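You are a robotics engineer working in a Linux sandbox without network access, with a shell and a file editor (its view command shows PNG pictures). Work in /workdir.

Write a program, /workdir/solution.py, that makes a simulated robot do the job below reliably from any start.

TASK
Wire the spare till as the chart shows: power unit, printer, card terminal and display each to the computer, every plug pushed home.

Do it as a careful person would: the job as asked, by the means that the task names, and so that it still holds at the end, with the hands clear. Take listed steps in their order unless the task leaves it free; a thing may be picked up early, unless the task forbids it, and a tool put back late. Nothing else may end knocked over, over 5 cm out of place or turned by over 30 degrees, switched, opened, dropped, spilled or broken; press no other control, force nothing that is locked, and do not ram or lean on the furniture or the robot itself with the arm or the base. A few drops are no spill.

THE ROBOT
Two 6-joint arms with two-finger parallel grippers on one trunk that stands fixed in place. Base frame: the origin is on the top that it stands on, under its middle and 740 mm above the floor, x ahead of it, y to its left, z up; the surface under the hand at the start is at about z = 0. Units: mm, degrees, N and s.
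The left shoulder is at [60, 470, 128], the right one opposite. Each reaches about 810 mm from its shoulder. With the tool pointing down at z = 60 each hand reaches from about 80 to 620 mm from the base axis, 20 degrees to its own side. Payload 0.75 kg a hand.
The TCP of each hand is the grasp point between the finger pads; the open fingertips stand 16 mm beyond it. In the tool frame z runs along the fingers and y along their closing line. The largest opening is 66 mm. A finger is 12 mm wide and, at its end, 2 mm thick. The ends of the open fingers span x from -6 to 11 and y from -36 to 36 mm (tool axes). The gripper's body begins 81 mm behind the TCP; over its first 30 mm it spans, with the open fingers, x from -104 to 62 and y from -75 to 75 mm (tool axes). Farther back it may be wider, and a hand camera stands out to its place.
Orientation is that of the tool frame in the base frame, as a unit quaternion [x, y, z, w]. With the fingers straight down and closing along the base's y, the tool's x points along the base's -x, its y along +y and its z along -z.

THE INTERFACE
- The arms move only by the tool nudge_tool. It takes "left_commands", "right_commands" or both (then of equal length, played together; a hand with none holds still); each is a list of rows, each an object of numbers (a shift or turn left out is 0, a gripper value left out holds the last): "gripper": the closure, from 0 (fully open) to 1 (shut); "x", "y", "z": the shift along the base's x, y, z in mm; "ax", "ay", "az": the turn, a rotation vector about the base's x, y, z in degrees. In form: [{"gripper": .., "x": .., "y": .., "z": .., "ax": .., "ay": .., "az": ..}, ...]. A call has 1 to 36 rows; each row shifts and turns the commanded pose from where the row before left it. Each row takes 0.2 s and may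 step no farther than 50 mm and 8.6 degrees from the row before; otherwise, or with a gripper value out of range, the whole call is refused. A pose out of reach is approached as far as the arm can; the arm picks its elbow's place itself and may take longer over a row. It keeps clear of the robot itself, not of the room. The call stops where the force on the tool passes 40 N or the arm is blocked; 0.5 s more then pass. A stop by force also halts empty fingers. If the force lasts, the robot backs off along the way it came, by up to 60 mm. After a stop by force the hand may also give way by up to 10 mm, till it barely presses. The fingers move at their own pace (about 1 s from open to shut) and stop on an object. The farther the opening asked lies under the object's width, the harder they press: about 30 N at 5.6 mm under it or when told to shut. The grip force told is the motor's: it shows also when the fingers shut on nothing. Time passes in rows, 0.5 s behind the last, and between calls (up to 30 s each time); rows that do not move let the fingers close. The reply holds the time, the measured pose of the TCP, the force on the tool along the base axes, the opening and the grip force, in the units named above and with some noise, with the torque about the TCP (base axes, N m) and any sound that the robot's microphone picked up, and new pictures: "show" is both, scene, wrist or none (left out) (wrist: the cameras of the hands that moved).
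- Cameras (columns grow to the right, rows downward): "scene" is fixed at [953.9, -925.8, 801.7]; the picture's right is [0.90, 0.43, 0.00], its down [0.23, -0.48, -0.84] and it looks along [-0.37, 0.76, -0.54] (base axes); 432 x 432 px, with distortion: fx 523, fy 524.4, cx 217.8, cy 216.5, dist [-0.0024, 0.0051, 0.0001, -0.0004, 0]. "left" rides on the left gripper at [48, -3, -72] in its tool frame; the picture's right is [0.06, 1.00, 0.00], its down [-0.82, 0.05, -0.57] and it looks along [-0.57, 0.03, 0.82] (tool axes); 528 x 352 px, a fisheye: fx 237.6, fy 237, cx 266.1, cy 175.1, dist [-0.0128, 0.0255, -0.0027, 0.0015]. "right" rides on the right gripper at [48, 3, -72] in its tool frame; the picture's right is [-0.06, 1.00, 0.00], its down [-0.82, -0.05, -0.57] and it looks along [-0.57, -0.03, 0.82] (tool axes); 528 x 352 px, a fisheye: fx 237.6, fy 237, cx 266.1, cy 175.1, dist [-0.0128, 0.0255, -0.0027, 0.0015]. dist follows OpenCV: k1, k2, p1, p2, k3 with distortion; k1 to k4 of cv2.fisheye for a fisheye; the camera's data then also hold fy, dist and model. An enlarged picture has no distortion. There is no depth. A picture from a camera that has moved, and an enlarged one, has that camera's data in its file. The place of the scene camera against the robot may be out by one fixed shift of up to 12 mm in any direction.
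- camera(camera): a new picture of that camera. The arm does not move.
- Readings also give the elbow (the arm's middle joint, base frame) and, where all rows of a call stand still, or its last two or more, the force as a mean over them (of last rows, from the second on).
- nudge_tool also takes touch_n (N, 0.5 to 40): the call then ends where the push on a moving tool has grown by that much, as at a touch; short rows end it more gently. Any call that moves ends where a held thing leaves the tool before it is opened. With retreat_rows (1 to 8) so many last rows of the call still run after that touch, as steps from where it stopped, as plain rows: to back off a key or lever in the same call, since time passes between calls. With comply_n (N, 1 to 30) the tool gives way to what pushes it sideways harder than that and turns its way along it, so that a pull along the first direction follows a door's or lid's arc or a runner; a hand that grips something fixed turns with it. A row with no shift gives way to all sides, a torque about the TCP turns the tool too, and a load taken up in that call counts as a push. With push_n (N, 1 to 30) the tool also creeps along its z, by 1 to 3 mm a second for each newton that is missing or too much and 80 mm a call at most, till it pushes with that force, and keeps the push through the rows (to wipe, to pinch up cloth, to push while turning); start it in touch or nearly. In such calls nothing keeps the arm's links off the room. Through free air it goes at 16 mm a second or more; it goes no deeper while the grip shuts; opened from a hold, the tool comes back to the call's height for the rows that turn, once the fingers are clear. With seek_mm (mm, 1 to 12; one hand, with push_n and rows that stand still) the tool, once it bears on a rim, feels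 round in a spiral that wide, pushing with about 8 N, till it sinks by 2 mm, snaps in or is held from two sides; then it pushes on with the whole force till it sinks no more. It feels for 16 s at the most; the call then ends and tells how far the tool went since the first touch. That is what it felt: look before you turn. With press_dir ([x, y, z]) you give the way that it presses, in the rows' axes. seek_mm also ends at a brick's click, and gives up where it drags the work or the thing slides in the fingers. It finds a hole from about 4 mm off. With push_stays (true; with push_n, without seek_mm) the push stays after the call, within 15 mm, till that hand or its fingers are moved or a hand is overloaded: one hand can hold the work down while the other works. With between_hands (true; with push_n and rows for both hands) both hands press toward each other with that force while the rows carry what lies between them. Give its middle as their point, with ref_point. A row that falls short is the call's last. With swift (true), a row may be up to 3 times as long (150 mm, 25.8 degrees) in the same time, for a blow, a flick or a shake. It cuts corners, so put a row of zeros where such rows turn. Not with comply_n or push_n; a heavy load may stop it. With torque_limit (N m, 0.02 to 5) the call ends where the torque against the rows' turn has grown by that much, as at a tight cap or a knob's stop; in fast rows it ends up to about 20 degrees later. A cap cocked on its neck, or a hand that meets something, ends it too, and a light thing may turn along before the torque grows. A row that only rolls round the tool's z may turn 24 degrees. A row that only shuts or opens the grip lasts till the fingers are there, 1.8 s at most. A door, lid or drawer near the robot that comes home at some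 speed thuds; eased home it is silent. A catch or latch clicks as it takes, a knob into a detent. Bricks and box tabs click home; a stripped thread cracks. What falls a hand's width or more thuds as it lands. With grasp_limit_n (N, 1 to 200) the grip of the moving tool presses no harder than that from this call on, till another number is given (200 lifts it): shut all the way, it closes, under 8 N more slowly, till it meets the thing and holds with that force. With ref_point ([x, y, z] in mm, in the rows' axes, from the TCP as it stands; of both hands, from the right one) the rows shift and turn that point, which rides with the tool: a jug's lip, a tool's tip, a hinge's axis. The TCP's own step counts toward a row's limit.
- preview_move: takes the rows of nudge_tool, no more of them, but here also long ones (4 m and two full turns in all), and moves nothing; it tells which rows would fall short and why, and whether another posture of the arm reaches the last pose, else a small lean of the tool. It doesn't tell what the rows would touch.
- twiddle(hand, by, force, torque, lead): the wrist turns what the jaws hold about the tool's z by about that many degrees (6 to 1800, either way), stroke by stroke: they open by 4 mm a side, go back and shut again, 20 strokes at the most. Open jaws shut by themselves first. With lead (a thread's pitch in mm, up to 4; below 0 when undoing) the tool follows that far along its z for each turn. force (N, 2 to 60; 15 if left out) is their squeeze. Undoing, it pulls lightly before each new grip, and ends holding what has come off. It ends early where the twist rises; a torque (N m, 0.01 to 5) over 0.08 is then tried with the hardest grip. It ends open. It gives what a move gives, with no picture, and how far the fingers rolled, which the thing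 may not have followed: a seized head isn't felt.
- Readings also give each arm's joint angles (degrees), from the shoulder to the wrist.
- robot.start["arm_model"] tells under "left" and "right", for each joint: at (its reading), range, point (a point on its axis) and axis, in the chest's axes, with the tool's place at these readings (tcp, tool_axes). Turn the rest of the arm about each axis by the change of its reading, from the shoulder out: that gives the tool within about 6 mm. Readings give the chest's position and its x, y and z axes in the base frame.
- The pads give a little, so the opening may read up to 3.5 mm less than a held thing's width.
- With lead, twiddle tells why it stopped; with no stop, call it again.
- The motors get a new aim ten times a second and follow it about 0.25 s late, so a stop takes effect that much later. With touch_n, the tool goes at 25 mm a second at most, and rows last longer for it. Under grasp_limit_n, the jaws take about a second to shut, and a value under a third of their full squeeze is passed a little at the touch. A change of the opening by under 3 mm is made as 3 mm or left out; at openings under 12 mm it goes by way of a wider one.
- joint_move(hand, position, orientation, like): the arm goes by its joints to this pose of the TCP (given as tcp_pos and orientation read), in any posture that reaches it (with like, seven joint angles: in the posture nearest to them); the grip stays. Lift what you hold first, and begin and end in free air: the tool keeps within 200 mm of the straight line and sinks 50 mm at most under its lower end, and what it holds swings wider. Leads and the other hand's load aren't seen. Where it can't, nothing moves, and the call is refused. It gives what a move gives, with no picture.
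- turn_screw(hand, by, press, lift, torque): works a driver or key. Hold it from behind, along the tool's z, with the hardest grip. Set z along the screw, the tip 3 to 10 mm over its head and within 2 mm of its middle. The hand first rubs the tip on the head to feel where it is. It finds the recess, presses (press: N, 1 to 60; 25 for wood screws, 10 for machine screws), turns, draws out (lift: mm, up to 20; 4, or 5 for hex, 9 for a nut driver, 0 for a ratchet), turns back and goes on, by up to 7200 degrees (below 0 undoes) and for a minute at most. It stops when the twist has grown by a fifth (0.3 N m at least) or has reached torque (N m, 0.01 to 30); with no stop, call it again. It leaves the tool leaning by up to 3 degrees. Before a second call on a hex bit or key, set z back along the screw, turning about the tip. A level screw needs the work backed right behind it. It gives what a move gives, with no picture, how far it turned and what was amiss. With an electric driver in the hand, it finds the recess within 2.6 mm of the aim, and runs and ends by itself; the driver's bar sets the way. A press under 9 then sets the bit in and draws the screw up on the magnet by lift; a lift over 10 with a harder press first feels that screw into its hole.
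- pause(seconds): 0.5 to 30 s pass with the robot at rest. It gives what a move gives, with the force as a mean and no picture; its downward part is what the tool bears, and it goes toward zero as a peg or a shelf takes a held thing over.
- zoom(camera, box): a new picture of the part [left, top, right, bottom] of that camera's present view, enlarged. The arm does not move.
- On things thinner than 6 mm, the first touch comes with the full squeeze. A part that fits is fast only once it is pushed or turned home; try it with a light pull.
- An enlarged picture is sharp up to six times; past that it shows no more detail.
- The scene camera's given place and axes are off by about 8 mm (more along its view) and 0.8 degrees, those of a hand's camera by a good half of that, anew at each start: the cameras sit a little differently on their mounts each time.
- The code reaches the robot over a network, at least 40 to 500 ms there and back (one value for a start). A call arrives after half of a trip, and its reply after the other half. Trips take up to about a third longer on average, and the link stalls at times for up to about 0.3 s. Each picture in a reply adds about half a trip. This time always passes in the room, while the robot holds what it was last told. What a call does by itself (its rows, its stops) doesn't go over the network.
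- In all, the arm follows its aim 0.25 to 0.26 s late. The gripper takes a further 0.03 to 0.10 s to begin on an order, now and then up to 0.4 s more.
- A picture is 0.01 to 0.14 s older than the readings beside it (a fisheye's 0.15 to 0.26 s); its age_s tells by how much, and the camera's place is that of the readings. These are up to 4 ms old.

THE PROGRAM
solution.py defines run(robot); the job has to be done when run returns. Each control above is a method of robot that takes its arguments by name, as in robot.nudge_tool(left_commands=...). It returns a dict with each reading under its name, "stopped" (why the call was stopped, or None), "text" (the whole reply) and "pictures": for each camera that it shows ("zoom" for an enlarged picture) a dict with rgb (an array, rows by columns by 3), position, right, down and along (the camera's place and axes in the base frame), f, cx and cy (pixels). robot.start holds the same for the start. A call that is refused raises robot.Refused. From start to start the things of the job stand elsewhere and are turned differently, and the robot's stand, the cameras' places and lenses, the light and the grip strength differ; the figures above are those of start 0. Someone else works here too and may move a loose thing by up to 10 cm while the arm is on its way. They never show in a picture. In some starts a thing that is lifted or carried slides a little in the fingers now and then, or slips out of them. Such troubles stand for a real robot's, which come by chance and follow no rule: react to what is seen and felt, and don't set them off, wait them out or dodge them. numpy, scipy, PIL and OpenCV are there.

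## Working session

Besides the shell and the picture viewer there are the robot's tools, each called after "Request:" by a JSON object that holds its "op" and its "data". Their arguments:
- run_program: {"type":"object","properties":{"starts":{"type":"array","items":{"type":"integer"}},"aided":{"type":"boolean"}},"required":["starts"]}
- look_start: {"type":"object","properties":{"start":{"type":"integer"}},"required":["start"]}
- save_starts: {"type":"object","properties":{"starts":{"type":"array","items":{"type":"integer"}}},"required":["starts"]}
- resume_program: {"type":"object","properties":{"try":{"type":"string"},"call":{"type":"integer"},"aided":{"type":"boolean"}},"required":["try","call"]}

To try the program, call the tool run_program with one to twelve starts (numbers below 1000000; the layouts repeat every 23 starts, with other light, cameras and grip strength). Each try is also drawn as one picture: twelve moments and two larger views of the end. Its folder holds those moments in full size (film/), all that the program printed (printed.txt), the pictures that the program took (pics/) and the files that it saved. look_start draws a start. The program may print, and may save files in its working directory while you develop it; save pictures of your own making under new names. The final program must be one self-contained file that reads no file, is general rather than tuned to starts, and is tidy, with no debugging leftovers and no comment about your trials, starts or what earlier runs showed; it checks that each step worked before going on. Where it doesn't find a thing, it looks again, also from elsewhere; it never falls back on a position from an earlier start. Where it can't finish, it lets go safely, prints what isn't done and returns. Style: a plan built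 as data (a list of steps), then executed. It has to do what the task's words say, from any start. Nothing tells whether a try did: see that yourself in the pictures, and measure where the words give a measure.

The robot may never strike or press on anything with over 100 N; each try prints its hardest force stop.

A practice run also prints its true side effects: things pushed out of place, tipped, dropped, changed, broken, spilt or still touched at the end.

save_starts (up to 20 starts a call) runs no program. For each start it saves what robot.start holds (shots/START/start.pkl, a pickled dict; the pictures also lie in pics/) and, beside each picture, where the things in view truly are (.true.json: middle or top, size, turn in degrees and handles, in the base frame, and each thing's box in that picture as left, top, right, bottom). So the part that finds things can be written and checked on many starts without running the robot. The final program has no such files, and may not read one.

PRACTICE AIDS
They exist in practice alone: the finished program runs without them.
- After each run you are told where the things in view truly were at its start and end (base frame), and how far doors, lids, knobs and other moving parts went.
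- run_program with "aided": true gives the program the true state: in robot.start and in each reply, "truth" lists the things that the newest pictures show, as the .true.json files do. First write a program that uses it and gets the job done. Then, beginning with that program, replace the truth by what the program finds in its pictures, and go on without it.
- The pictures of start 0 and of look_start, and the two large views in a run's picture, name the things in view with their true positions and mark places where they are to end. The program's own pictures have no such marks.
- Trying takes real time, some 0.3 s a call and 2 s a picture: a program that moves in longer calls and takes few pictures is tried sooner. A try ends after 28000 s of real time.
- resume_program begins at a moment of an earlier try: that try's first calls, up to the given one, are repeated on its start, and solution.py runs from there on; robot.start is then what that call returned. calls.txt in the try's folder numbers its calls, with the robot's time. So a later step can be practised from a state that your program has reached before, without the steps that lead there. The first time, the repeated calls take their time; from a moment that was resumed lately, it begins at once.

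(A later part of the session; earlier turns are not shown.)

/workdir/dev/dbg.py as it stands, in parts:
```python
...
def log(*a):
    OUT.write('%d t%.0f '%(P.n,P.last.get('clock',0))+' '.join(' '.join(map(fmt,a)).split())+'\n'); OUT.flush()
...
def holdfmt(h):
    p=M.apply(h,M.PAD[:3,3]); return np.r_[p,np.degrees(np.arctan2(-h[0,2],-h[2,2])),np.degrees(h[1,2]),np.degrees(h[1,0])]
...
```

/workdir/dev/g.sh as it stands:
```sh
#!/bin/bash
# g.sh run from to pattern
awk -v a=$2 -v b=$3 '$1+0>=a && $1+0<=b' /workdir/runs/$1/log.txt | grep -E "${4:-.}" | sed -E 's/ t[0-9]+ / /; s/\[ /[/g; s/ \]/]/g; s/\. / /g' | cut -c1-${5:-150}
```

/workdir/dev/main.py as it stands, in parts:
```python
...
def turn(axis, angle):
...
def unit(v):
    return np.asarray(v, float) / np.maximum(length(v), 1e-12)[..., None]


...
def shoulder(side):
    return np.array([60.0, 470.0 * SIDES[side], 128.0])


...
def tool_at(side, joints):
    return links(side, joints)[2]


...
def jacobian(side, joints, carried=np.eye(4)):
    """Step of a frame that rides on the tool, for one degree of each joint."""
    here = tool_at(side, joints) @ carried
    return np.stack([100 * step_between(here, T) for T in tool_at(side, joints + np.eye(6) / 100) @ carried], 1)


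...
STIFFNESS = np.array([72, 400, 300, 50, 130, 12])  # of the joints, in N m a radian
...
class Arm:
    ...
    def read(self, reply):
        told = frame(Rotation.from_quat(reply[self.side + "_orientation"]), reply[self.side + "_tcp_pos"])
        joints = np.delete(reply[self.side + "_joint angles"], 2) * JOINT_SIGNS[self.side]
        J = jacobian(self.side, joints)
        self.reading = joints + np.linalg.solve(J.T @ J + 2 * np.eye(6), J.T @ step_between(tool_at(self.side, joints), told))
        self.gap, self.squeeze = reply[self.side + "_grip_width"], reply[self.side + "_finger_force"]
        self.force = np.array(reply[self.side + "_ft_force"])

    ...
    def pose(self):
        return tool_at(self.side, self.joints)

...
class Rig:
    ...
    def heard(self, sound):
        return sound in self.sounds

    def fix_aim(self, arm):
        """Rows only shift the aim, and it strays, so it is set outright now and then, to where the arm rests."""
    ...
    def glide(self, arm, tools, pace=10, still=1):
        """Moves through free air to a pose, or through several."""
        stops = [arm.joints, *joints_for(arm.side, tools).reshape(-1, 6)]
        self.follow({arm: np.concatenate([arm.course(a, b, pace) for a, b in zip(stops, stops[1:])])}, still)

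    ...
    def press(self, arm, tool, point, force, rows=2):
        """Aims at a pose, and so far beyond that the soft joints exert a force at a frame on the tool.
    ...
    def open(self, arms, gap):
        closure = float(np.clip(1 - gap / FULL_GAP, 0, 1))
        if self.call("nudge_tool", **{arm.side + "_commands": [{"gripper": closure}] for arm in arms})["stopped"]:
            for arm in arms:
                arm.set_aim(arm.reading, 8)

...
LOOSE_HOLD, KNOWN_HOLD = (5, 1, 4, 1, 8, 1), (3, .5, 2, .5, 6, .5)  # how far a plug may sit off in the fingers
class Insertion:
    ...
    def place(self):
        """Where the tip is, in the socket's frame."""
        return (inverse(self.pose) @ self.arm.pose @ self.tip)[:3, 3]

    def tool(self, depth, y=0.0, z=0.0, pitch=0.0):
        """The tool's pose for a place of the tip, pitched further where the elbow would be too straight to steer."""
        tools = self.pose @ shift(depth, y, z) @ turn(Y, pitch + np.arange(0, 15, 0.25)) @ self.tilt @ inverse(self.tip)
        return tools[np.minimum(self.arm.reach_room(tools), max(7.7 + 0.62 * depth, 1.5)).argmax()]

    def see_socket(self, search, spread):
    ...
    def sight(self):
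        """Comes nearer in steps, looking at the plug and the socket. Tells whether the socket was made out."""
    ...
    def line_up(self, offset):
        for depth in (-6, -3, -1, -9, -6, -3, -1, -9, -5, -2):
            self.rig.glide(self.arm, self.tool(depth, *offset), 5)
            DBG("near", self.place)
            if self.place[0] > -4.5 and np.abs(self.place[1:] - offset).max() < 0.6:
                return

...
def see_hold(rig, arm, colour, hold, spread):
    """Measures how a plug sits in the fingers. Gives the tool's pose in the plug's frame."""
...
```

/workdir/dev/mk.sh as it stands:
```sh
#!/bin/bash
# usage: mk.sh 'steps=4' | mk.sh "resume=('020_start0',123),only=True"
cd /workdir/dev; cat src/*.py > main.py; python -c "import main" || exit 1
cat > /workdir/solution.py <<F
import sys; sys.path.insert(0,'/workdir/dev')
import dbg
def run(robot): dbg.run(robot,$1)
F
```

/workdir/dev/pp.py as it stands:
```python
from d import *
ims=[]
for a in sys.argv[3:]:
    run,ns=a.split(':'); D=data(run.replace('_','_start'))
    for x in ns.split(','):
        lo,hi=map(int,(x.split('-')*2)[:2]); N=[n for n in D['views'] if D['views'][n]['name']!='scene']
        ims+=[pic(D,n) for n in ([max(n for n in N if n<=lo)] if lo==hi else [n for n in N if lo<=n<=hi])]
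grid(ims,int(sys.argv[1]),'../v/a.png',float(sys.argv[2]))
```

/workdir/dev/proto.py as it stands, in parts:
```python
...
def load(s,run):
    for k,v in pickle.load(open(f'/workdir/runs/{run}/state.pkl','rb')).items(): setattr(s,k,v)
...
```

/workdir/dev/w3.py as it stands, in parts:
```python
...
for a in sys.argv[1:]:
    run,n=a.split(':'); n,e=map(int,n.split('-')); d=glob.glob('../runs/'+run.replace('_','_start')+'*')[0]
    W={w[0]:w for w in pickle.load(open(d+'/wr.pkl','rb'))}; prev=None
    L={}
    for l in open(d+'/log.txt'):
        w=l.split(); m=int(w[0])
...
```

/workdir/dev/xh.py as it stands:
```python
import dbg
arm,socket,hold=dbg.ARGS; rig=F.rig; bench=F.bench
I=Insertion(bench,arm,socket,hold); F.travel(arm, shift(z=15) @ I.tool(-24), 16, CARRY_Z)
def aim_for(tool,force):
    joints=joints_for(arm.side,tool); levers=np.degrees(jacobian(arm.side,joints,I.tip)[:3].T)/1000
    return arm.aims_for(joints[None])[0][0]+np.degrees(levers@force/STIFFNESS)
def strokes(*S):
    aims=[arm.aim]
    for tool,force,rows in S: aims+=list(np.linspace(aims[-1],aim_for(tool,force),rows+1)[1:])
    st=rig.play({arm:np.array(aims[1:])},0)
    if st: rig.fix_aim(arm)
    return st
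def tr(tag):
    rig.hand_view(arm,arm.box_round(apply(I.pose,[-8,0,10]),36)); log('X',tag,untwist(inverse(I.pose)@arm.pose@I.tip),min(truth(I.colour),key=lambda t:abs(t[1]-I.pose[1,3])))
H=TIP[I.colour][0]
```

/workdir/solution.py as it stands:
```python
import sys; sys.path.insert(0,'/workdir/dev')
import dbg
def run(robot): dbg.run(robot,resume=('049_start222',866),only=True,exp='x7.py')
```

```bash
cd /workdir/dev; cat > w4.py <<'E'
from d import *
import re
# radial force from the wrist pitch torque and from the summed lag; tangential from the waist
for a in sys.argv[1:]:
    run,n=a.split(':'); n,e=map(int,n.split('-')); d=glob.glob('../runs/'+run.replace('_','_start')+'*')[0]
    W={w[0]:w for w in pickle.load(open(d+'/wr.pkl','rb'))}; L={}
    for l in open(d+'/log.txt'):
        w=l.replace('[',' ').replace(']',' ').split(); m=int(w[0])
        if n<=m<=e and w[2] in('near','enter','push','!','X'): L[m]=L.get(m,'')+' '+(' '.join(w[2:7]) if w[2]!='!' else '!'+('snap' if 'snap' in l else 'F' if 'force' in l else 'pop' if 'pop' in l and 'stop' not in l else 'B'))
    for m in range(n,e+1):
        if m not in W or m not in L: continue
        side=[s for s in W[m][3] if W[m][3][s][3]][0]
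        r,aim,wr=W[m][3][side][:3]; J=jacobian(side,r); lev=np.degrees(J[:3].T)/1000; tau=lev@wr[:3]+J[3:].T@wr[3:]
        p=tool_at(side,r)[:3,3]; u=unit((p-shoulder(side))*[1,1,0]); t=np.cross([0,0,1],u); t*=np.sign(t[0])
        lag=r-aim; sg=np.sign(J[3:,1:4].T@J[3:,3]); s=lag[1:4]@sg
        if 'near' in L[m]: t0,s0,l0=tau,s,lag; continue
        c=np.degrees((lev@u)[1:4]/STIFFNESS[1:4])@sg
        Ft=np.radians(lag[0])*72/(lev[0]@t); Fr=(s-s0)/c; Fr2=(tau[3]-t0[3])/(lev[3]@u)
        print(m,L[m][:34].ljust(30),'| Ft %4.1f ideal Fr %4.1f | Fr lag %4.1f tau %4.1f | Ft5 %4.1f | tau6 %.2f'%(Ft,Ft*u[0]/t[0],Fr,Fr2,(tau[4]-t0[4])/(lev[4]@t),tau[5]))
E
python w4.py 052_222:866-912 049_222:1210-1221 049_222:1058-1066 049_225:697-745 049_225:878-890
```

```text
882  enter 0 0.5 0.9 0.4           | Ft  0.3 ideal Fr  0.3 | Fr lag -64.6 tau 30.2 | Ft5 -11.8 | tau6 0.01
883  enter 3 0.7 1. 0.4            | Ft  2.6 ideal Fr  2.3 | Fr lag 114.5 tau 75.2 | Ft5 -49.0 | tau6 0.04
884  enter 6 2.4 0. 0.6            | Ft  4.8 ideal Fr  4.2 | Fr lag -43.9 tau 121.7 | Ft5 -39.8 | tau6 -0.01
885  enter 9 3.3 0. 0.6            | Ft  7.1 ideal Fr  6.2 | Fr lag -24.1 tau 177.0 | Ft5 -81.5 | tau6 -0.05
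886  X pushed 3.8 0.5 1.2          | Ft 12.7 ideal Fr 11.1 | Fr lag -18.6 tau 318.7 | Ft5 -99.2 | tau6 -0.08
887  !B                            | Ft 22.4 ideal Fr 19.5 | Fr lag 14.1 tau  1.4 | Ft5 200.6 | tau6 0.03
888  X jolt 3.8 0.5 1.5            | Ft -0.0 ideal Fr -0.0 | Fr lag -28.4 tau -12.0 | Ft5 209.4 | tau6 0.03
892  X out 14 -27.2 22.            | Ft -0.1 ideal Fr -0.1 | Fr lag -54.0 tau -5.5 | Ft5 217.4 | tau6 0.01
907  enter 0 -0.1 0.6 0.5          | Ft  0.5 ideal Fr  0.4 | Fr lag -4.5 tau -20.8 | Ft5 -26.1 | tau6 0.06
908  enter 3 0. 1. 0.6             | Ft  2.8 ideal Fr  2.5 | Fr lag -26.4 tau 41.8 | Ft5 -38.6 | tau6 -0.16
909  enter 6 0.3 1.1 0.7           | Ft  5.3 ideal Fr  4.7 | Fr lag -41.9 tau 80.5 | Ft5 -80.1 | tau6 -0.22
910  enter 9 0.3 1. 0.7 X out 4 0.3 1. | Ft  7.8 ideal Fr  6.8 | Fr lag -32.5 tau 113.3 | Ft5 -115.0 | tau6 -0.28
1215  enter 0 -0.5 0.7 0.8          | Ft  0.8 ideal Fr  0.7 | Fr lag 114.2 tau 10.3 | Ft5 -62.3 | tau6 0.05
1216  enter 3 -0.4 0.8 0.9          | Ft  2.9 ideal Fr  2.6 | Fr lag -127.7 tau 69.7 | Ft5 36.5 | tau6 0.06
1217  enter 6 -0.4 0.8 0.9          | Ft  5.4 ideal Fr  4.7 | Fr lag -134.6 tau 117.8 | Ft5 -120.6 | tau6 0.11
1218  enter 9 3.2 0.3 1.            | Ft  7.5 ideal Fr  6.5 | Fr lag -136.4 tau 167.9 | Ft5 -163.2 | tau6 0.07
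1219  push 9 3.2 0.3 1.             | Ft  7.5 ideal Fr  6.5 | Fr lag -131.9 tau 171.7 | Ft5 -170.1 | tau6 0.08
1220  !snap push 16 7.9 -0.2 1.1    | Ft 12.6 ideal Fr 10.8 | Fr lag -150.5 tau 258.1 | Ft5 -180.0 | tau6 0.05
1061  enter 0 -0.1 0.5 0.7          | Ft  0.7 ideal Fr  0.6 | Fr lag -59.7 tau  8.1 | Ft5 -58.2 | tau6 0.03
1062  enter 3 0.2 0.7 0.7           | Ft  3.0 ideal Fr  2.7 | Fr lag -22.7 tau 55.2 | Ft5 -61.1 | tau6 0.06
1063  enter 6 1.5 0.1 0.7           | Ft  5.3 ideal Fr  4.6 | Fr lag -46.8 tau 94.0 | Ft5 -152.1 | tau6 0.04
1064  enter 9 2.6 0. 0.6            | Ft  7.7 ideal Fr  6.7 | Fr lag 101.8 tau 125.8 | Ft5 -121.7 | tau6 0.15
1065  push 9 2.6 0.1 0.7            | Ft  7.8 ideal Fr  6.8 | Fr lag -26.6 tau 113.1 | Ft5 153.4 | tau6 0.13
1066  !F                            | Ft 13.5 ideal Fr 11.8 | Fr lag -51.1 tau  8.5 | Ft5 59.4 | tau6 -0.04
700  enter 0 2.6 0.7 -0.5          | Ft -0.0 ideal Fr -0.0 | Fr lag -2.0 tau  1.6 | Ft5 -30.5 | tau6 0.00
701  enter 3 3.9 0.4 -0.5          | Ft  2.4 ideal Fr  2.1 | Fr lag  6.0 tau 77.6 | Ft5 -87.1 | tau6 0.05
702  push 9 9.3 0.4 -0.3           | Ft  7.3 ideal Fr  6.4 | Fr lag 22.1 tau 246.8 | Ft5 -83.1 | tau6 0.14
703  push 16 11.6 0.8 -0.5         | Ft 12.8 ideal Fr 11.2 | Fr lag -131.8 tau 456.5 | Ft5 101.9 | tau6 -0.01
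704  push 20 12.1 0.9 -0.5         | Ft 14.6 ideal Fr 12.7 | Fr lag 83.8 tau 578.6 | Ft5 -253.4 | tau6 -0.14
705  !F                            | Ft 14.8 ideal Fr 12.8 | Fr lag -134.7 tau -19.4 | Ft5 343.1 | tau6 0.00
727  enter 0 1. 0.7 0.2            | Ft  0.8 ideal Fr  0.7 | Fr lag -92.8 tau 48.5 | Ft5 -23.4 | tau6 0.00
728  enter 3 0.8 0.9 0.3           | Ft  3.1 ideal Fr  2.8 | Fr lag -39.3 tau 113.4 | Ft5 -9.6 | tau6 0.09
729  enter 6 5.6 -0.1 -0.9         | Ft  4.9 ideal Fr  4.3 | Fr lag -47.5 tau 187.4 | Ft5 16.1 | tau6 -0.01
730  push 9 8. -0.1 -0.7           | Ft  7.9 ideal Fr  6.9 | Fr lag -67.3 tau 269.4 | Ft5 -260.5 | tau6 0.10
731  push 16 10.8 0.1 -0.3         | Ft 13.2 ideal Fr 11.6 | Fr lag 36.9 tau 444.2 | Ft5 -98.7 | tau6 -0.05
732  push 20 11.2 0.2 -0.2         | Ft 14.9 ideal Fr 13.0 | Fr lag -36.6 tau 522.4 | Ft5 -254.0 | tau6 0.05
733  !F                            | Ft 14.9 ideal Fr 12.9 | Fr lag -17.0 tau 20.5 | Ft5 437.0 | tau6 0.02
740  push 8.00 10.4 -0.5 -0.1      | Ft  6.5 ideal Fr  5.7 | Fr lag -9.2 tau 259.6 | Ft5 36.7 | tau6 -0.14
741  push 12.00 10.5 -0.3 -0.1     | Ft  9.4 ideal Fr  8.2 | Fr lag -18.4 tau 377.1 | Ft5 -161.2 | tau6 -0.02
742  push 16.00 11.1 -0.2 0.       | Ft 11.7 ideal Fr 10.2 | Fr lag -22.7 tau 407.9 | Ft5 -230.4 | tau6 0.04
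743  !snap push 20.00 11.8 0.1 0.2 | Ft 14.2 ideal Fr 12.4 | Fr lag 69.0 tau 580.6 | Ft5 -472.4 | tau6 0.16
881  enter 0 -0. -0.4 -0.5         | Ft  0.5 ideal Fr  0.4 | Fr lag -69.5 tau 18.9 | Ft5 49.6 | tau6 -0.00
882  enter 3 0.6 -0.6 -0.6         | Ft  2.9 ideal Fr  2.6 | Fr lag -13.4 tau 71.6 | Ft5 73.0 | tau6 -0.07
883  enter 6 0.6 -0.7 -0.6         | Ft  5.4 ideal Fr  4.9 | Fr lag -51.2 tau 133.0 | Ft5 -138.0 | tau6 -0.09
884  enter 9 3.9 -0.4 -0.4         | Ft  7.7 ideal Fr  6.9 | Fr lag 172.2 tau 187.3 | Ft5 -110.9 | tau6 -0.03
885  push 9 3.9 -0.2 -0.3          | Ft  7.7 ideal Fr  6.8 | Fr lag 32.7 tau 159.6 | Ft5 66.1 | tau6 -0.12
886  push 16 4.8 -0.6 -0.3         | Ft 13.3 ideal Fr 11.8 | Fr lag -28.8 tau 298.1 | Ft5 -287.9 | tau6 -0.06
887  push 20 5.8 -1.1 -0.          | Ft 14.6 ideal Fr 12.9 | Fr lag -29.1 tau 279.5 | Ft5 -120.6 | tau6 0.01
888  !F                            | Ft 14.6 ideal Fr 12.9 | Fr lag -6.5 tau 10.2 | Ft5 85.4 | tau6 0.05
```

```bash
cd /workdir/dev; python - <<'E'
s=open('w4.py').read()
s=s.replace("J[3:,1:4].T@J[3:,3]","J[3:,[1,2,4]].T@J[3:,4]").replace("lag[1:4]","lag[[1,2,4]]").replace("(lev@u)[1:4]/STIFFNESS[1:4]","(lev@u/STIFFNESS)[[1,2,4]]").replace("(tau[3]-t0[3])/(lev[3]@u)","(tau[4]-t0[4])/(lev[4]@u)").replace("(tau[4]-t0[4])/(lev[4]@t)","(tau[3]-t0[3])/(lev[3]@t)")
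s=s.replace("        c=np","        if re.search('enter [036]|out|!F',L[m]) and 'enter 9' not in L[m]: continue\n        c=np")
open('w4.py','w').write(s)
E
python w4.py 052_222:866-912 049_222:1210-1221 049_222:1058-1066 049_225:697-745 049_225:878-950
```

```text
885  enter 9 3.3 0. 0.6            | Ft  7.1 ideal Fr  6.2 | Fr lag 14.7 tau  6.2 | Ft5  9.8 | tau6 -0.05
886  X pushed 3.8 0.5 1.2          | Ft 12.7 ideal Fr 11.1 | Fr lag 13.3 tau  7.5 | Ft5 17.4 | tau6 -0.08
887  !B                            | Ft 22.4 ideal Fr 19.5 | Fr lag 20.3 tau -14.5 | Ft5  0.1 | tau6 0.03
888  X jolt 3.8 0.5 1.5            | Ft -0.0 ideal Fr -0.0 | Fr lag 17.7 tau -15.1 | Ft5 -0.6 | tau6 0.03
910  enter 9 0.3 1. 0.7 X out 4 0.3 1. | Ft  7.8 ideal Fr  6.8 | Fr lag 13.2 tau 13.9 | Ft5  9.8 | tau6 -0.28
1218  enter 9 3.2 0.3 1.            | Ft  7.5 ideal Fr  6.5 | Fr lag  8.1 tau 11.1 | Ft5  9.0 | tau6 0.07
1219  push 9 3.2 0.3 1.             | Ft  7.5 ideal Fr  6.5 | Fr lag  8.1 tau 11.6 | Ft5  9.2 | tau6 0.08
1220  !snap push 16 7.9 -0.2 1.1    | Ft 12.6 ideal Fr 10.8 | Fr lag 11.4 tau 12.0 | Ft5 13.8 | tau6 0.05
1064  enter 9 2.6 0. 0.6            | Ft  7.7 ideal Fr  6.7 | Fr lag 22.5 tau 10.6 | Ft5  8.5 | tau6 0.15
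1065  push 9 2.6 0.1 0.7            | Ft  7.8 ideal Fr  6.8 | Fr lag 23.6 tau -13.3 | Ft5  7.6 | tau6 0.13
702  push 9 9.3 0.4 -0.3           | Ft  7.3 ideal Fr  6.4 | Fr lag 10.8 tau  3.0 | Ft5  7.4 | tau6 0.14
703  push 16 11.6 0.8 -0.5         | Ft 12.8 ideal Fr 11.2 | Fr lag 27.1 tau -3.6 | Ft5 13.6 | tau6 -0.01
704  push 20 12.1 0.9 -0.5         | Ft 14.6 ideal Fr 12.7 | Fr lag 29.9 tau  8.8 | Ft5 17.0 | tau6 -0.14
730  push 9 8. -0.1 -0.7           | Ft  7.9 ideal Fr  6.9 | Fr lag 14.1 tau 10.2 | Ft5  8.7 | tau6 0.10
731  push 16 10.8 0.1 -0.3         | Ft 13.2 ideal Fr 11.6 | Fr lag 24.0 tau  3.8 | Ft5 14.1 | tau6 -0.05
732  push 20 11.2 0.2 -0.2         | Ft 14.9 ideal Fr 13.0 | Fr lag 22.8 tau  9.5 | Ft5 16.3 | tau6 0.05
740  push 8.00 10.4 -0.5 -0.1      | Ft  6.5 ideal Fr  5.7 | Fr lag  3.9 tau -1.4 | Ft5  8.5 | tau6 -0.14
741  push 12.00 10.5 -0.3 -0.1     | Ft  9.4 ideal Fr  8.2 | Fr lag 12.1 tau  6.2 | Ft5 12.3 | tau6 -0.02
742  push 16.00 11.1 -0.2 0.       | Ft 11.7 ideal Fr 10.2 | Fr lag 16.8 tau  9.0 | Ft5 13.6 | tau6 0.04
743  !snap push 20.00 11.8 0.1 0.2 | Ft 14.2 ideal Fr 12.4 | Fr lag 23.6 tau 16.5 | Ft5 17.2 | tau6 0.16
884  enter 9 3.9 -0.4 -0.4         | Ft  7.7 ideal Fr  6.9 | Fr lag  9.9 tau  6.7 | Ft5  9.6 | tau6 -0.03
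885  push 9 3.9 -0.2 -0.3          | Ft  7.7 ideal Fr  6.8 | Fr lag 10.0 tau -4.0 | Ft5  8.1 | tau6 -0.12
886  push 16 4.8 -0.6 -0.3         | Ft 13.3 ideal Fr 11.8 | Fr lag 16.2 tau 18.3 | Ft5 15.7 | tau6 -0.06
887  push 20 5.8 -1.1 -0.          | Ft 14.6 ideal Fr 12.9 | Fr lag 22.5 tau  7.5 | Ft5 14.6 | tau6 0.01
912  enter 9 2.8 -1.1 1.6          | Ft  7.8 ideal Fr  6.9 | Fr lag 20.4 tau  8.5 | Ft5  8.4 | tau6 -0.09
913  push 9 2.9 -1. 1.6            | Ft  7.6 ideal Fr  6.8 | Fr lag 23.1 tau -17.0 | Ft5  7.6 | tau6 -0.07
914  push 16 3.3 -1.4 1.4          | Ft 13.4 ideal Fr 11.9 | Fr lag 17.9 tau 12.9 | Ft5 15.6 | tau6 0.19
938  enter 9 2.5 -0.7 1.6          | Ft  7.8 ideal Fr  7.0 | Fr lag  7.2 tau -5.0 | Ft5  8.4 | tau6 0.04
939  push 8.00 2.6 -0.7 2.1        | Ft  6.6 ideal Fr  5.8 | Fr lag 12.2 tau -18.6 | Ft5  8.3 | tau6 -0.04
940  push 12.00 4.1 -0.9 2.4       | Ft  9.4 ideal Fr  8.4 | Fr lag 25.8 tau -13.7 | Ft5 11.5 | tau6 0.04
941  push 12.00 4.1 -1.1 2.4       | Ft 10.3 ideal Fr  9.2 | Fr lag 29.3 tau -7.3 | Ft5 13.4 | tau6 -0.02
943  push 16.00 5.1 -1. 2.5        | Ft -0.0 ideal Fr -0.0 | Fr lag 17.3 tau -23.5 | Ft5 -0.9 | tau6 -0.02
944  push 14.00 5.1 -1.4 3.2       | Ft 11.3 ideal Fr 10.0 | Fr lag  9.1 tau -16.2 | Ft5 11.5 | tau6 0.25
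945  push 18.00 6.3 -1.4 3.9       | Ft 14.0 ideal Fr 12.4 | Fr lag 28.7 tau -14.3 | Ft5 15.3 | tau6 0.36
946  !snap push 18.00 7.2 -1.6 3.9 | Ft 14.3 ideal Fr 12.6 | Fr lag 32.7 tau -8.0 | Ft5 16.7 | tau6 0.22
```

```bash
cd /workdir/dev; cat > in7.py <<'E'
import glob,re,sys,numpy as np
R=[]
for d in sorted(sum([glob.glob('../runs/'+p) for p in sys.argv[1:]],[])):
    try: lines=open(d+'/log.txt').read().split('\n')
    except: continue
    side=col=None; cur=None; sy=None
    for l in lines:
        w=l.replace('[',' ').replace(']',' ').replace('(',' ').replace(')',' ').split()
        if len(w)<4: continue
        if w[2]=='PLUG': side,col=w[3],w[4]
        if w[2]=='socketfit': sy=float(w[4]); sx=float(w[3])
        if w[2]=='near': near=list(map(float,w[3:6]))
        if w[2]=='enter' and side:
            p=list(map(float,w[4:7])); s=1 if side=='right' else -1; dy=sy*s+470
            if w[3]=='0': cur=dict(col=col,dy=dy,near=np.array(near)*[1,s,1],P=[],snap=None); R.append(cur)
            cur['P'].append(np.array(p)*[1,s,1])
        if w[2]=='push' and 'snap' in w and cur: cur['snap']=np.array(list(map(float,w[4:7])))*[1,s,1]
np.set_printoptions(precision=2,suppress=True)
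for lo,hi in((0,250),(250,420),(420,600)):
  for col in('red','blue','yellow','green'):
    S=[r for r in R if lo<=r['dy']<hi and r['col']==col]
    if not S: continue
    ok=np.array([r['P'][-1][0]>2.2 for r in S]); land=np.array([r['P'][0] for r in S]); H=np.array([r['P'][-1] for r in S if r['P'][-1][0]>3]); sn=np.array([r['snap'] for r in S if r['snap'] is not None])
    print(lo,col,'n',len(S),'ok %.2f'%ok.mean(),'free %.2f'%np.mean(land[:,0]>1.8),'land',land.mean(0)[1:],land.std(0)[1:],'in',H.mean(0)[1:],H.std(0)[1:],'snap',sn.mean(0)[:2],'fail',land[~ok].mean(0) if (~ok).any() else '')
S=[r for r in R if r['dy']>420]
for k in (1,2):
  for a,b in((-9,-.8),(-.8,-.4),(-.4,0),(0,.4),(.4,.8),(.8,1.2),(1.2,9)):
    T=[r for r in S if a<=r['P'][0][k]<b]
    if T: print('yz'[k-1],a,b,len(T),'ok %.2f'%np.mean([r['P'][-1][0]>2.2 for r in T]),'first depth %.1f'%np.mean([r['P'][0][0] for r in T]))
E
python in7.py '03[6-9]*' '04*'
```

```text
0 red n 40 ok 1.00 free 0.57 land [-0.01  0.23] [0.41 0.56] in [0.   0.15] [0.2  0.48] snap [10.39 -0.01] fail 
0 blue n 31 ok 1.00 free 0.55 land [0.3  0.25] [0.57 0.65] in [0.12 0.29] [0.47 0.47] snap [10.4   0.21] fail 
0 yellow n 2 ok 1.00 free 1.00 land [-0.05 -0.2 ] [0.25 0.3 ] in [-0.2 -0.2] [0.1 0.2] snap [13.1  0.3] fail 
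0 green n 31 ok 1.00 free 0.10 land [0.46 0.28] [0.38 0.48] in [0.06 0.23] [0.33 0.53] snap [ 9.25 -0.11] fail 
250 red n 34 ok 1.00 free 0.35 land [ 0.26 -0.13] [0.36 0.66] in [ 0.08 -0.18] [0.28 0.5 ] snap [10.51  0.15] fail 
250 blue n 39 ok 1.00 free 0.23 land [0.41 0.27] [0.59 0.5 ] in [-0.01  0.32] [0.41 0.45] snap [9.76 0.14] fail 
250 yellow n 44 ok 0.98 free 0.82 land [0.19 0.15] [0.51 0.55] in [-0.25  0.08] [0.31 0.52] snap [13.8   0.03] fail [1.  1.5 1.2]
250 green n 18 ok 0.94 free 0.00 land [0.69 0.22] [0.58 0.49] in [0.24 0.07] [0.31 0.43] snap [9.3  0.12] fail [-0.1  2.4  1. ]
420 red n 2 ok 1.00 free 0.50 land [ 0.15 -0.45] [0.35 0.15] in [ 0.3 -0.4] [0.  0.1] snap [11.2  -0.45] fail 
420 blue n 24 ok 0.62 free 0.00 land [0.92 0.4 ] [0.46 0.66] in [0.32 0.41] [0.36 1.21] snap [9.41 0.2 ] fail [-0.04  0.79  0.37]
420 yellow n 44 ok 0.93 free 0.61 land [ 0.23 -0.21] [0.63 1.64] in [ 0.11 -0.17] [0.33 0.99] snap [13.4   0.42] fail [ 1.3   1.37 -2.43]
420 green n 58 ok 0.62 free 0.03 land [0.73 0.32] [0.66 0.68] in [-0.1  0.3] [0.39 0.6 ] snap [ 9.08 -0.21] fail [-0.2   1.09  0.45]
y -9 -0.8 2 ok 1.00 first depth 0.9
y -0.8 -0.4 6 ok 1.00 first depth 2.1
y -0.4 0 17 ok 0.88 first depth 1.4
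y 0 0.4 14 ok 0.86 first depth 1.4
y 0.4 0.8 36 ok 0.78 first depth 1.0
y 0.8 1.2 34 ok 0.68 first depth 0.7
y 1.2 9 19 ok 0.42 first depth -0.1
z -9 -0.8 9 ok 0.67 first depth 1.4
z -0.8 -0.4 14 ok 1.00 first depth 1.4
z -0.4 0 20 ok 0.75 first depth 0.9
z 0 0.4 31 ok 0.74 first depth 1.1
z 0.4 0.8 23 ok 0.65 first depth 0.5
z 0.8 1.2 18 ok 0.78 first depth 0.9
z 1.2 9 13 ok 0.54 first depth 0.3
```

```bash
cd /workdir/dev; cat xh.py > x8.py; cat >> x8.py <<'E'
for p in range(7):
    rig.sounds=''; I.sight(); inward=I.pose[:3,X]
    u=-unit((I.pose[:3,3]-shoulder(arm.side))*[1,1,0]); t=np.cross([0,0,1],u); t*=np.sign(t@inward)
    off=np.array([-u@I.pose[:3,Y],-0.3]); I.line_up(off)
    for f in (0,3,6,9):
        st=strokes((I.tool(3.5,*off),f*t,2 if f else 5)); log('enter',f,I.place)
        if st or I.place[0]>3: break
    if I.place[0]>1:
        d,y,z=I.place; z=np.clip(z,-.8,.5); d=max(d,3.5)
        for k in range(7):
            d=max(d+1.5,I.place[0]+1.5)
            st=strokes((I.tool(d,off[0],z),14.5*t+3*u,4)); log('X pushed',I.place)
            if st or rig.heard('snap'): break
        rig.fix_aim(arm); tr('end')
    for k,f in enumerate((4,8,14,19,24)):
        if I.place[0]<1: break
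        rig.press(arm,I.tool(min(I.place[0],H)-4-k),I.tip,-f*I.pose[:3,X],4)
    log('X out',f,I.place)
    if I.place[0]>3: break
    rig.glide(arm,I.tool(-20),4); rig.fix_aim(arm); I.hold=see_hold(rig,arm,I.colour,I.hold,LOOSE_HOLD)
E
./mk.sh "resume=('049_start222',866),only=True,exp='x8.py'"; sed -i "s/enter \[036\]|out|!F/enter [36]|out|end/" w4.py; sed -i "s/ | Ft5 %4.1f | tau6 %.2f'%(Ft,Ft\*u\[0\]\/t\[0\],Fr,Fr2,.*/'%(Ft,Ft*u[0]\/t[0],Fr,Fr2))/" w4.py
```

```text
(no output)
```

Request:
{"op": "resume_program", "data": {"try": "049_start222", "call": 866, "aided": true}}

```text
start 222: the program ran to its end; ended at 1389 s after 119 calls; force stops 1, the hardest at 40 N; side effects: spare green lead b is still touched; picture: runs/053_start222/film.png
truly, at the start (base frame, mm): red lead middle [488.0, 125.0, 3.0]; red plug middle [523.0, -2.0, 6.0], turned -175.0 degrees; red plug middle [476.0, -6.0, 6.0], turned -175.0 degrees; blue lead middle [617.0, 143.0, 3.0]; blue plug middle [636.0, 13.0, 6.0], turned 178.0 degrees; blue plug middle [588.0, 15.0, 6.0], turned 178.0 degrees; yellow lead middle [455.0, -346.0, 3.0]; yellow plug middle [503.0, -233.0, 6.0], turned -30.0 degrees; yellow plug middle [461.0, -209.0, 6.0], turned -30.0 degrees; green lead middle [553.0, -212.0, 3.0]; green plug middle [519.0, -85.0, 6.0], turned 23.0 degrees; green plug middle [475.0, -104.0, 6.0], turned 23.0 degrees; wiring chart middle [168.0, -184.0, 210.0], turned 89.0 degrees
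truly, at the end (base frame, mm): red lead middle [557.0, -295.0, 17.0]; red plug middle [440.0, -410.0, 36.0], turned 90.0 degrees; red plug middle [441.0, -178.0, 35.0], turned 90.0 degrees; blue lead middle [564.0, -212.0, 16.0]; blue plug middle [441.0, -295.0, 36.0], turned 90.0 degrees; blue plug middle [441.0, -126.0, 36.0], turned 90.0 degrees; yellow lead middle [563.0, 13.0, 16.0]; yellow plug middle [439.0, 80.0, 36.0], turned 90.0 degrees; yellow plug middle [439.0, -74.0, 36.0], turned 91.0 degrees; green lead middle [573.0, 96.0, 18.0]; green plug middle [441.0, 199.0, 36.0], turned 89.0 degrees; green plug middle [469.0, -23.0, 34.0], turned 90.0 degrees; wiring chart middle [116.0, 12.0, 210.0], turned 90.0 degrees
```

```bash
cd /workdir/dev; python w4.py 053_222:866-1200; grep "X end" ../runs/053*/log.txt
```

```text
882  enter 0 0.7 0.6 -0.5          | Ft  0.3 ideal Fr  0.3 | Fr lag  1.7 tau  2.0
885  enter 9 2.8 -0.4 -0.8         | Ft  8.9 ideal Fr  7.8 | Fr lag 11.6 tau -7.7
886  X pushed 3.2 -0.6 -0.5        | Ft 14.5 ideal Fr 12.6 | Fr lag  5.3 tau  0.6
887  X pushed 3.2 -0.6 -0.5        | Ft 14.8 ideal Fr 12.8 | Fr lag  4.9 tau  4.9
888  X pushed 3.1 -0.6 -0.5        | Ft 15.0 ideal Fr 13.0 | Fr lag  5.4 tau  8.6
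889  X pushed 3.2 -0.5 -0.3        | Ft 15.2 ideal Fr 13.2 | Fr lag  8.0 tau 10.3
890  X pushed 3.2 -0.5 -0.1        | Ft 15.5 ideal Fr 13.4 | Fr lag 10.6 tau 11.8
891  !F                            | Ft 15.8 ideal Fr 13.7 | Fr lag 12.5 tau -15.8
892  X pushed 3.1 -0.3 0.2         | Ft -0.0 ideal Fr -0.0 | Fr lag 16.7 tau -16.4
915  enter 0 0.2 -0.4 0.4          | Ft  0.5 ideal Fr  0.5 | Fr lag  4.2 tau  0.5
918  enter 9 1.4 -0.3 0.3          | Ft  9.1 ideal Fr  7.9 | Fr lag 13.4 tau -10.1
919  X pushed 1.3 -0.5 0.3         | Ft 14.8 ideal Fr 12.9 | Fr lag  8.2 tau  7.6
920  X pushed 1.4 -0.5 0.3         | Ft 15.0 ideal Fr 13.1 | Fr lag  8.3 tau  2.3
921  X pushed 1.4 -0.5 0.3         | Ft 15.3 ideal Fr 13.3 | Fr lag  9.5 tau 12.3
922  !B                            | Ft 15.6 ideal Fr 13.6 | Fr lag  9.9 tau -14.3
923  X pushed 1.3 -0.4 0.3         | Ft  0.0 ideal Fr  0.0 | Fr lag 19.5 tau -4.1
934  enter 0 -1.2 1.6 1.7          | Ft  1.0 ideal Fr  0.9 | Fr lag  1.6 tau -0.6
937  enter 9 -0.5 1.5 2. X out 4 -0.5  | Ft  9.7 ideal Fr  8.5 | Fr lag 13.0 tau -17.1
946  enter 0 -0.3 -0.7 2.          | Ft  0.7 ideal Fr  0.6 | Fr lag -4.2 tau 13.4
949  enter 9 0.3 -0.3 2. X out 4 0.3 - | Ft  9.5 ideal Fr  8.3 | Fr lag 11.1 tau  4.7
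957  enter 0 -1.3 1.9 1.5          | Ft  1.1 ideal Fr  1.0 | Fr lag  1.9 tau  0.3
960  enter 9 -0.6 1.3 1.9 X out 4 -0.6 | Ft  9.7 ideal Fr  8.5 | Fr lag 15.0 tau -18.9
968  enter 0 -1. 1.8 1.9           | Ft  1.1 ideal Fr  0.9 | Fr lag  2.9 tau -0.1
971  enter 9 -0.5 1.7 1.7 X out 4 -0.5 | Ft  9.7 ideal Fr  8.5 | Fr lag 13.8 tau -20.3
979  enter 0 -1.4 2.4 1.9          | Ft  1.1 ideal Fr  1.0 | Fr lag  2.8 tau -2.4
982  enter 9 -0.3 1.1 2.6 X out 4 -0.3 | Ft  9.8 ideal Fr  8.6 | Fr lag 15.9 tau -10.8
894 t1296 X end [ 3.1 -0.3 0.2 -1.1 -0.9 0.7] [ 446. -22. 36. -179. 89.]
925 t1325 X end [ 1.3 -0.5 0.3 -0.6 -1. 0.9] [ 448. -21. 36. -179. 90.]
```

```bash
cd /workdir/dev; ./g.sh 053_start222 866 935 'hold|socketfit' 110; python pp.py 2 1.0 053_222:878,894,911,925
```

```text
871 hold [-9.2 0.1 1.4 11.2 -3.6 0.4] gap 20.20 ([441 200 35 -180 93.] [474 -22 38 -180 90.])
872 socketfit ([425.8 -22.6 36.1 0.2 1.3 -179.7] 0.90)
874 hold [-9.2 0.2 1.6 11.8 -3.6 0.5] gap 20.20 ([441 200 35 -180 92.] [465 -22 36 -180 89.])
875 socketfit ([425.3 -22.2 34.7 0.2 1.5 -179.7] 0.88)
877 hold [-9.2 0.2 1.7 12 -4 0.7] gap 20.20 ([441 200 35 -180 92.] [459 -22 36 -180 89.])
878 socketfit ([425.2 -22.7 35 0.2 1.6 -179.7] 0.94)
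899 hold [-9.1 0.1 1.3 12.4 -3.4 0.3] gap 20.20 ([441 200 35 179 92.] [470 -25 33 -180 90.])
901 hold [-9.1 0.1 1.5 13 -3.4 0.3] gap 20.20 ([441 200 35 179 92.] [472 -24 36 -180 89.])
902 socketfit ([425.1 -22.8 34.7 -0.1 1.8 -179.9] 0.98)
904 hold [-9.1 0.1 1.5 12.9 -3.4 0.3] gap 20.20 ([441 200 35 179 92.] [466 -20 33 -180 89.])
905 socketfit ([425 -22.7 34.6 -0.1 1.9 -179.9] 0.98)
907 hold [-9.1 0.2 1.8 13.4 -3.5 0.5] gap 20.20 ([441 200 35 179 92.] [458 -21 36 -180 88.])
908 socketfit ([424.8 -22.5 34.1 -0 2 -179.9] 0.97)
929 hold [-9.1 0.1 1.5 15.9 -2.9 0.7] gap 19.80 ([441 199 35 179 92.] [470 -22 34 -180 91.])
931 hold [-9.1 0.1 1.5 15.5 -2.8 0.6] gap 19.80 ([441 199 35 179 92.] [472 -22 36 -180 88.])
```

View /workdir/v/a.png

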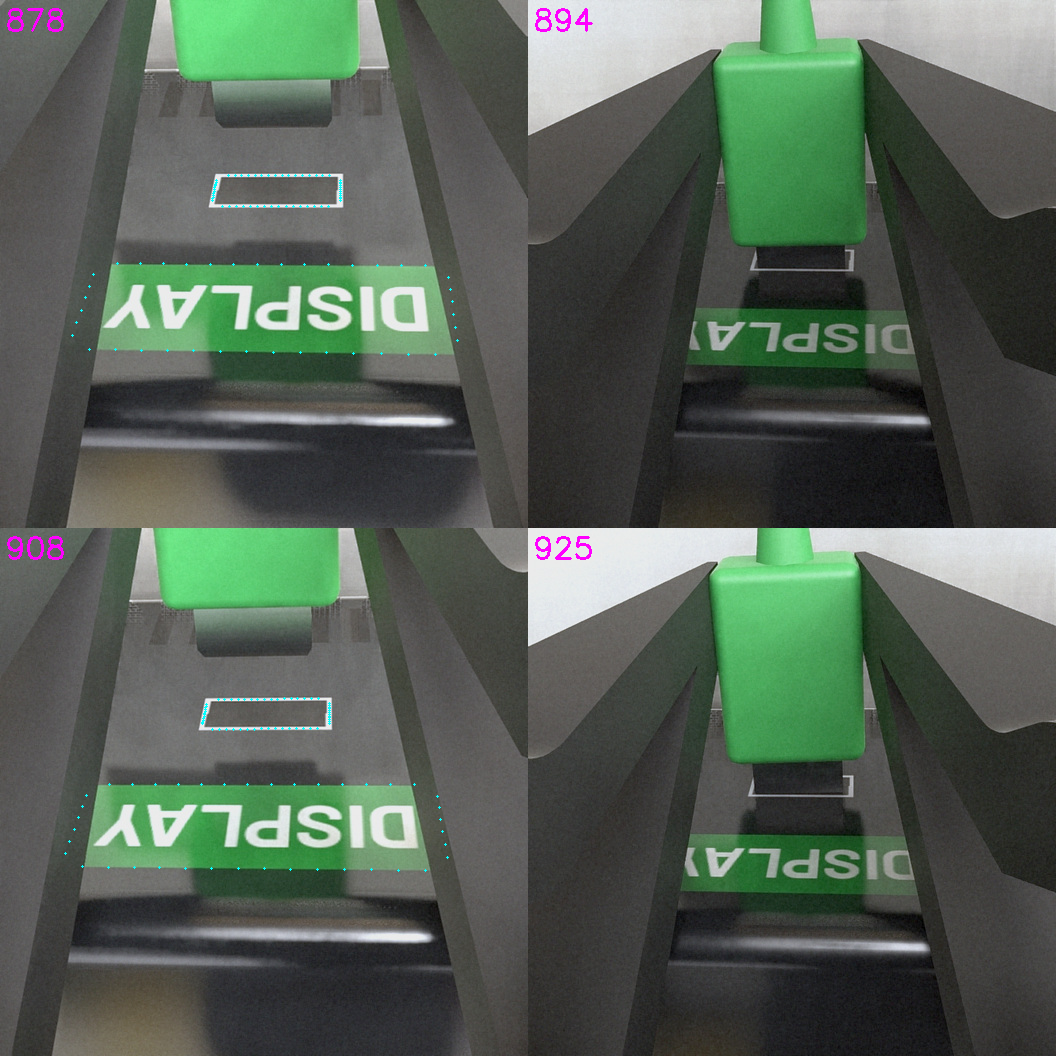

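```bash
cd /workdir/dev; cat xh.py > x9.py; cat >> x9.py <<'E'
tilt=I.tilt; I.sight()
for p in range(24):
    roll=(4,0,-4)[p%3]; I.tilt=turn(X,roll)@tilt; inward=I.pose[:3,X]
    rig.glide(arm,I.tool(-12),4); I.hold=see_hold(rig,arm,I.colour,I.hold,KNOWN_HOLD); I.see_socket(3,2)
    u=-unit((I.pose[:3,3]-shoulder(arm.side))*[1,1,0]); t=np.cross([0,0,1],u); t*=np.sign(t@inward)
    off=np.array([-u@I.pose[:3,Y],(-0.3,-1)[p//3%2]]); I.line_up(off); out=[I.place]
    for f in (0,3,6):
        st=strokes((I.tool(3.5,*off),f*inward,2 if f else 5)); out.append(I.place)
        if st or I.place[0]>2.7: break
    log('X',roll,off[1],out[0],out[1],f,out[-1],dbg.holdfmt(I.hold)[3:5])
    for k,f in enumerate((1,4,8,14,19,24)):
        if I.place[0]<0: break
        rig.press(arm,I.tool(min(I.place[0],H)-4-k),I.tip,-f*inward,4)
    rig.glide(arm,I.tool(-20),4); rig.fix_aim(arm); rig.glide(arm,I.tool(-16),4)
E
./mk.sh "resume=('049_start222',866),only=True,exp='x9.py'"
```

```text
(no output)
```

Request:
{"op": "resume_program", "data": {"try": "049_start222", "call": 866, "aided": true}}

```text
start 222: the program ran to its end; ended at 1735 s after 441 calls; force stops 0; side effects: spare green lead b is still touched; picture: runs/054_start222/film.png
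truly, at the start (base frame, mm): red lead middle [488.0, 125.0, 3.0]; red plug middle [523.0, -2.0, 6.0], turned -175.0 degrees; red plug middle [476.0, -6.0, 6.0], turned -175.0 degrees; blue lead middle [617.0, 143.0, 3.0]; blue plug middle [636.0, 13.0, 6.0], turned 178.0 degrees; blue plug middle [588.0, 15.0, 6.0], turned 178.0 degrees; yellow lead middle [455.0, -346.0, 3.0]; yellow plug middle [503.0, -233.0, 6.0], turned -30.0 degrees; yellow plug middle [461.0, -209.0, 6.0], turned -30.0 degrees; green lead middle [553.0, -212.0, 3.0]; green plug middle [519.0, -85.0, 6.0], turned 23.0 degrees; green plug middle [475.0, -104.0, 6.0], turned 23.0 degrees; wiring chart middle [168.0, -184.0, 210.0], turned 89.0 degrees
truly, at the end (base frame, mm): red lead middle [557.0, -295.0, 17.0]; red plug middle [440.0, -410.0, 36.0], turned 90.0 degrees; red plug middle [441.0, -178.0, 35.0], turned 90.0 degrees; blue lead middle [564.0, -212.0, 16.0]; blue plug middle [441.0, -295.0, 36.0], turned 90.0 degrees; blue plug middle [441.0, -126.0, 36.0], turned 90.0 degrees; yellow lead middle [563.0, 13.0, 16.0]; yellow plug middle [439.0, 80.0, 36.0], turned 89.0 degrees; yellow plug middle [439.0, -74.0, 36.0], turned 91.0 degrees; green lead middle [571.0, 96.0, 16.0]; green plug middle [441.0, 199.0, 36.0], turned 88.0 degrees; green plug middle [465.0, -23.0, 31.0], turned 90.0 degrees; wiring chart middle [116.0, 12.0, 210.0], turned 90.0 degrees
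```

```bash
cd /workdir/dev; grep " X " ../runs/054*/log.txt | cut -d' ' -f1,4- | sort -k2,2n -s; tail -3 ../runs/054*/log.txt | cut -c1-200
```

```text
918 -4 -0.30 [-4.1 0.1 0.4] [-2.9 3.1 2.6] 6 [-2.6 3.2 2.5] [16.7 -2.7]
967 -4 -1.00 [-4.5 0.6 0.6] [-4.3 1.8 1.6] 6 [-3.4 2.8 2. ] [18.4 -0.9]
1024 -4 -0.30 [-5.7 1.6 1.6] [-4.3 4.3 3.4] 6 [-4.3 4.5 3. ] [20.8 -0.3]
1081 -4 -1.00 [-4.6 0.4 0.9] [-3.3 2. 2.4] 6 [-3.2 2.2 2.4] [20.5 -0. ]
1138 -4 -0.30 [-4. 1.1 1.9] [-3.2 2.9 3.2] 6 [-3.2 3. 3.1] [21. 0.1]
1190 -4 -1.00 [-5.4 2.1 0.3] [-4.5 4.3 1.5] 6 [-4.4 4.3 1.6] [20.5 -0.1]
1247 -4 -0.30 [-4.1 0.2 1.7] [-3. 3.3 3.1] 6 [-2.6 3.6 3. ] [20.5 -0.1]
1304 -4 -1.00 [-4.5 0.8 1.4] [-4. 2.5 2.8] 6 [-3.6 2.6 2.6] [20.5 -0.2]
899 0 -0.30 [-4.5 -0.3 -0.8] [-0.8 0.2 0.7] 6 [-0.1 1.1 0.7] [15.3 -3. ]
948 0 -1.00 [-3.9 -0.9 -0.4] [-2.3 2.8 1.5] 6 [-1.8 3. 1.3] [18.4 -1.1]
1005 0 -0.30 [-3.8 0.9 0.6] [-2.6 2.6 2.6] 6 [-2.1 2.8 2.7] [20.6 -0.3]
1062 0 -1.00 [-4.4 0.8 -0.2] [-3. 2.6 1.7] 6 [-2.8 2.9 1.9] [20.4 -0.1]
1119 0 -0.30 [-4. -0.2 0.4] [-2.5 2. 2. ] 6 [-2.5 2.1 1.9] [20.4 0.3]
1171 0 -1.00 [-4.5 -1. -1.2] [-2. 2. 1.9] 6 [-1.7 1.9 1.9] [20.5 0.1]
1228 0 -0.30 [-2.9 0.2 1.1] [-1.6 1.5 2.7] 6 [-1.8 1.6 2.6] [20.3 -0. ]
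1285 0 -1.00 [-4.4 -1.3 0.6] [-2.6 2.5 2.6] 6 [-2.4 2.7 2.7] [20.8 -0.2]
886 4 -0.30 [-3.5 -1.1 -0.1] [ 0.6 0.3 -0.1] 6 [ 2.4 -0.1 -1. ] [12.1 -3.6]
937 4 -1.00 [-3.9 -0. 0.1] [-2.2 1.9 1.9] 6 [-1.2 1.9 3.1] [18.3 -1.2]
986 4 -0.30 [-1.6 0.3 4.8] [-1.3 0.7 4.9] 6 [-1.1 1.3 5.3] [18.7 -0.6]
1043 4 -1.00 [-6.1 0.7 -0.3] [-4.5 4.2 1.9] 6 [-3.9 4.1 1.7] [20.9 -0. ]
1100 4 -0.30 [-4.6 -0.3 1.1] [-3. 2.4 3.2] 6 [-2.8 2.5 3.3] [20.7 0.3]
1157 4 -1.00 [-5.7 1.3 -0.3] [-4.2 3.2 1.3] 6 [-3.4 3.3 1.1] [20.8 0. ]
1209 4 -0.30 [-5.4 0.9 -0.9] [-3.3 3.4 1.9] 6 [-1.8 2.8 3.3] [20.5 -0.1]
1266 4 -1.00 [-6.1 1.5 -1. ] [-4.4 4.1 0.8] 6 [-3.2 3.6 2. ] [20.7 0. ]
1301 t1727 near [-4.5 0.8 1.4]
1304 t1731 X -4 -1.00 [-4.5 0.8 1.4] [-4. 2.5 2.8] 6 [-3.6 2.6 2.6] [20.5 -0.2]
1307 t1735 END real 786 cpu 6 filled 7
```

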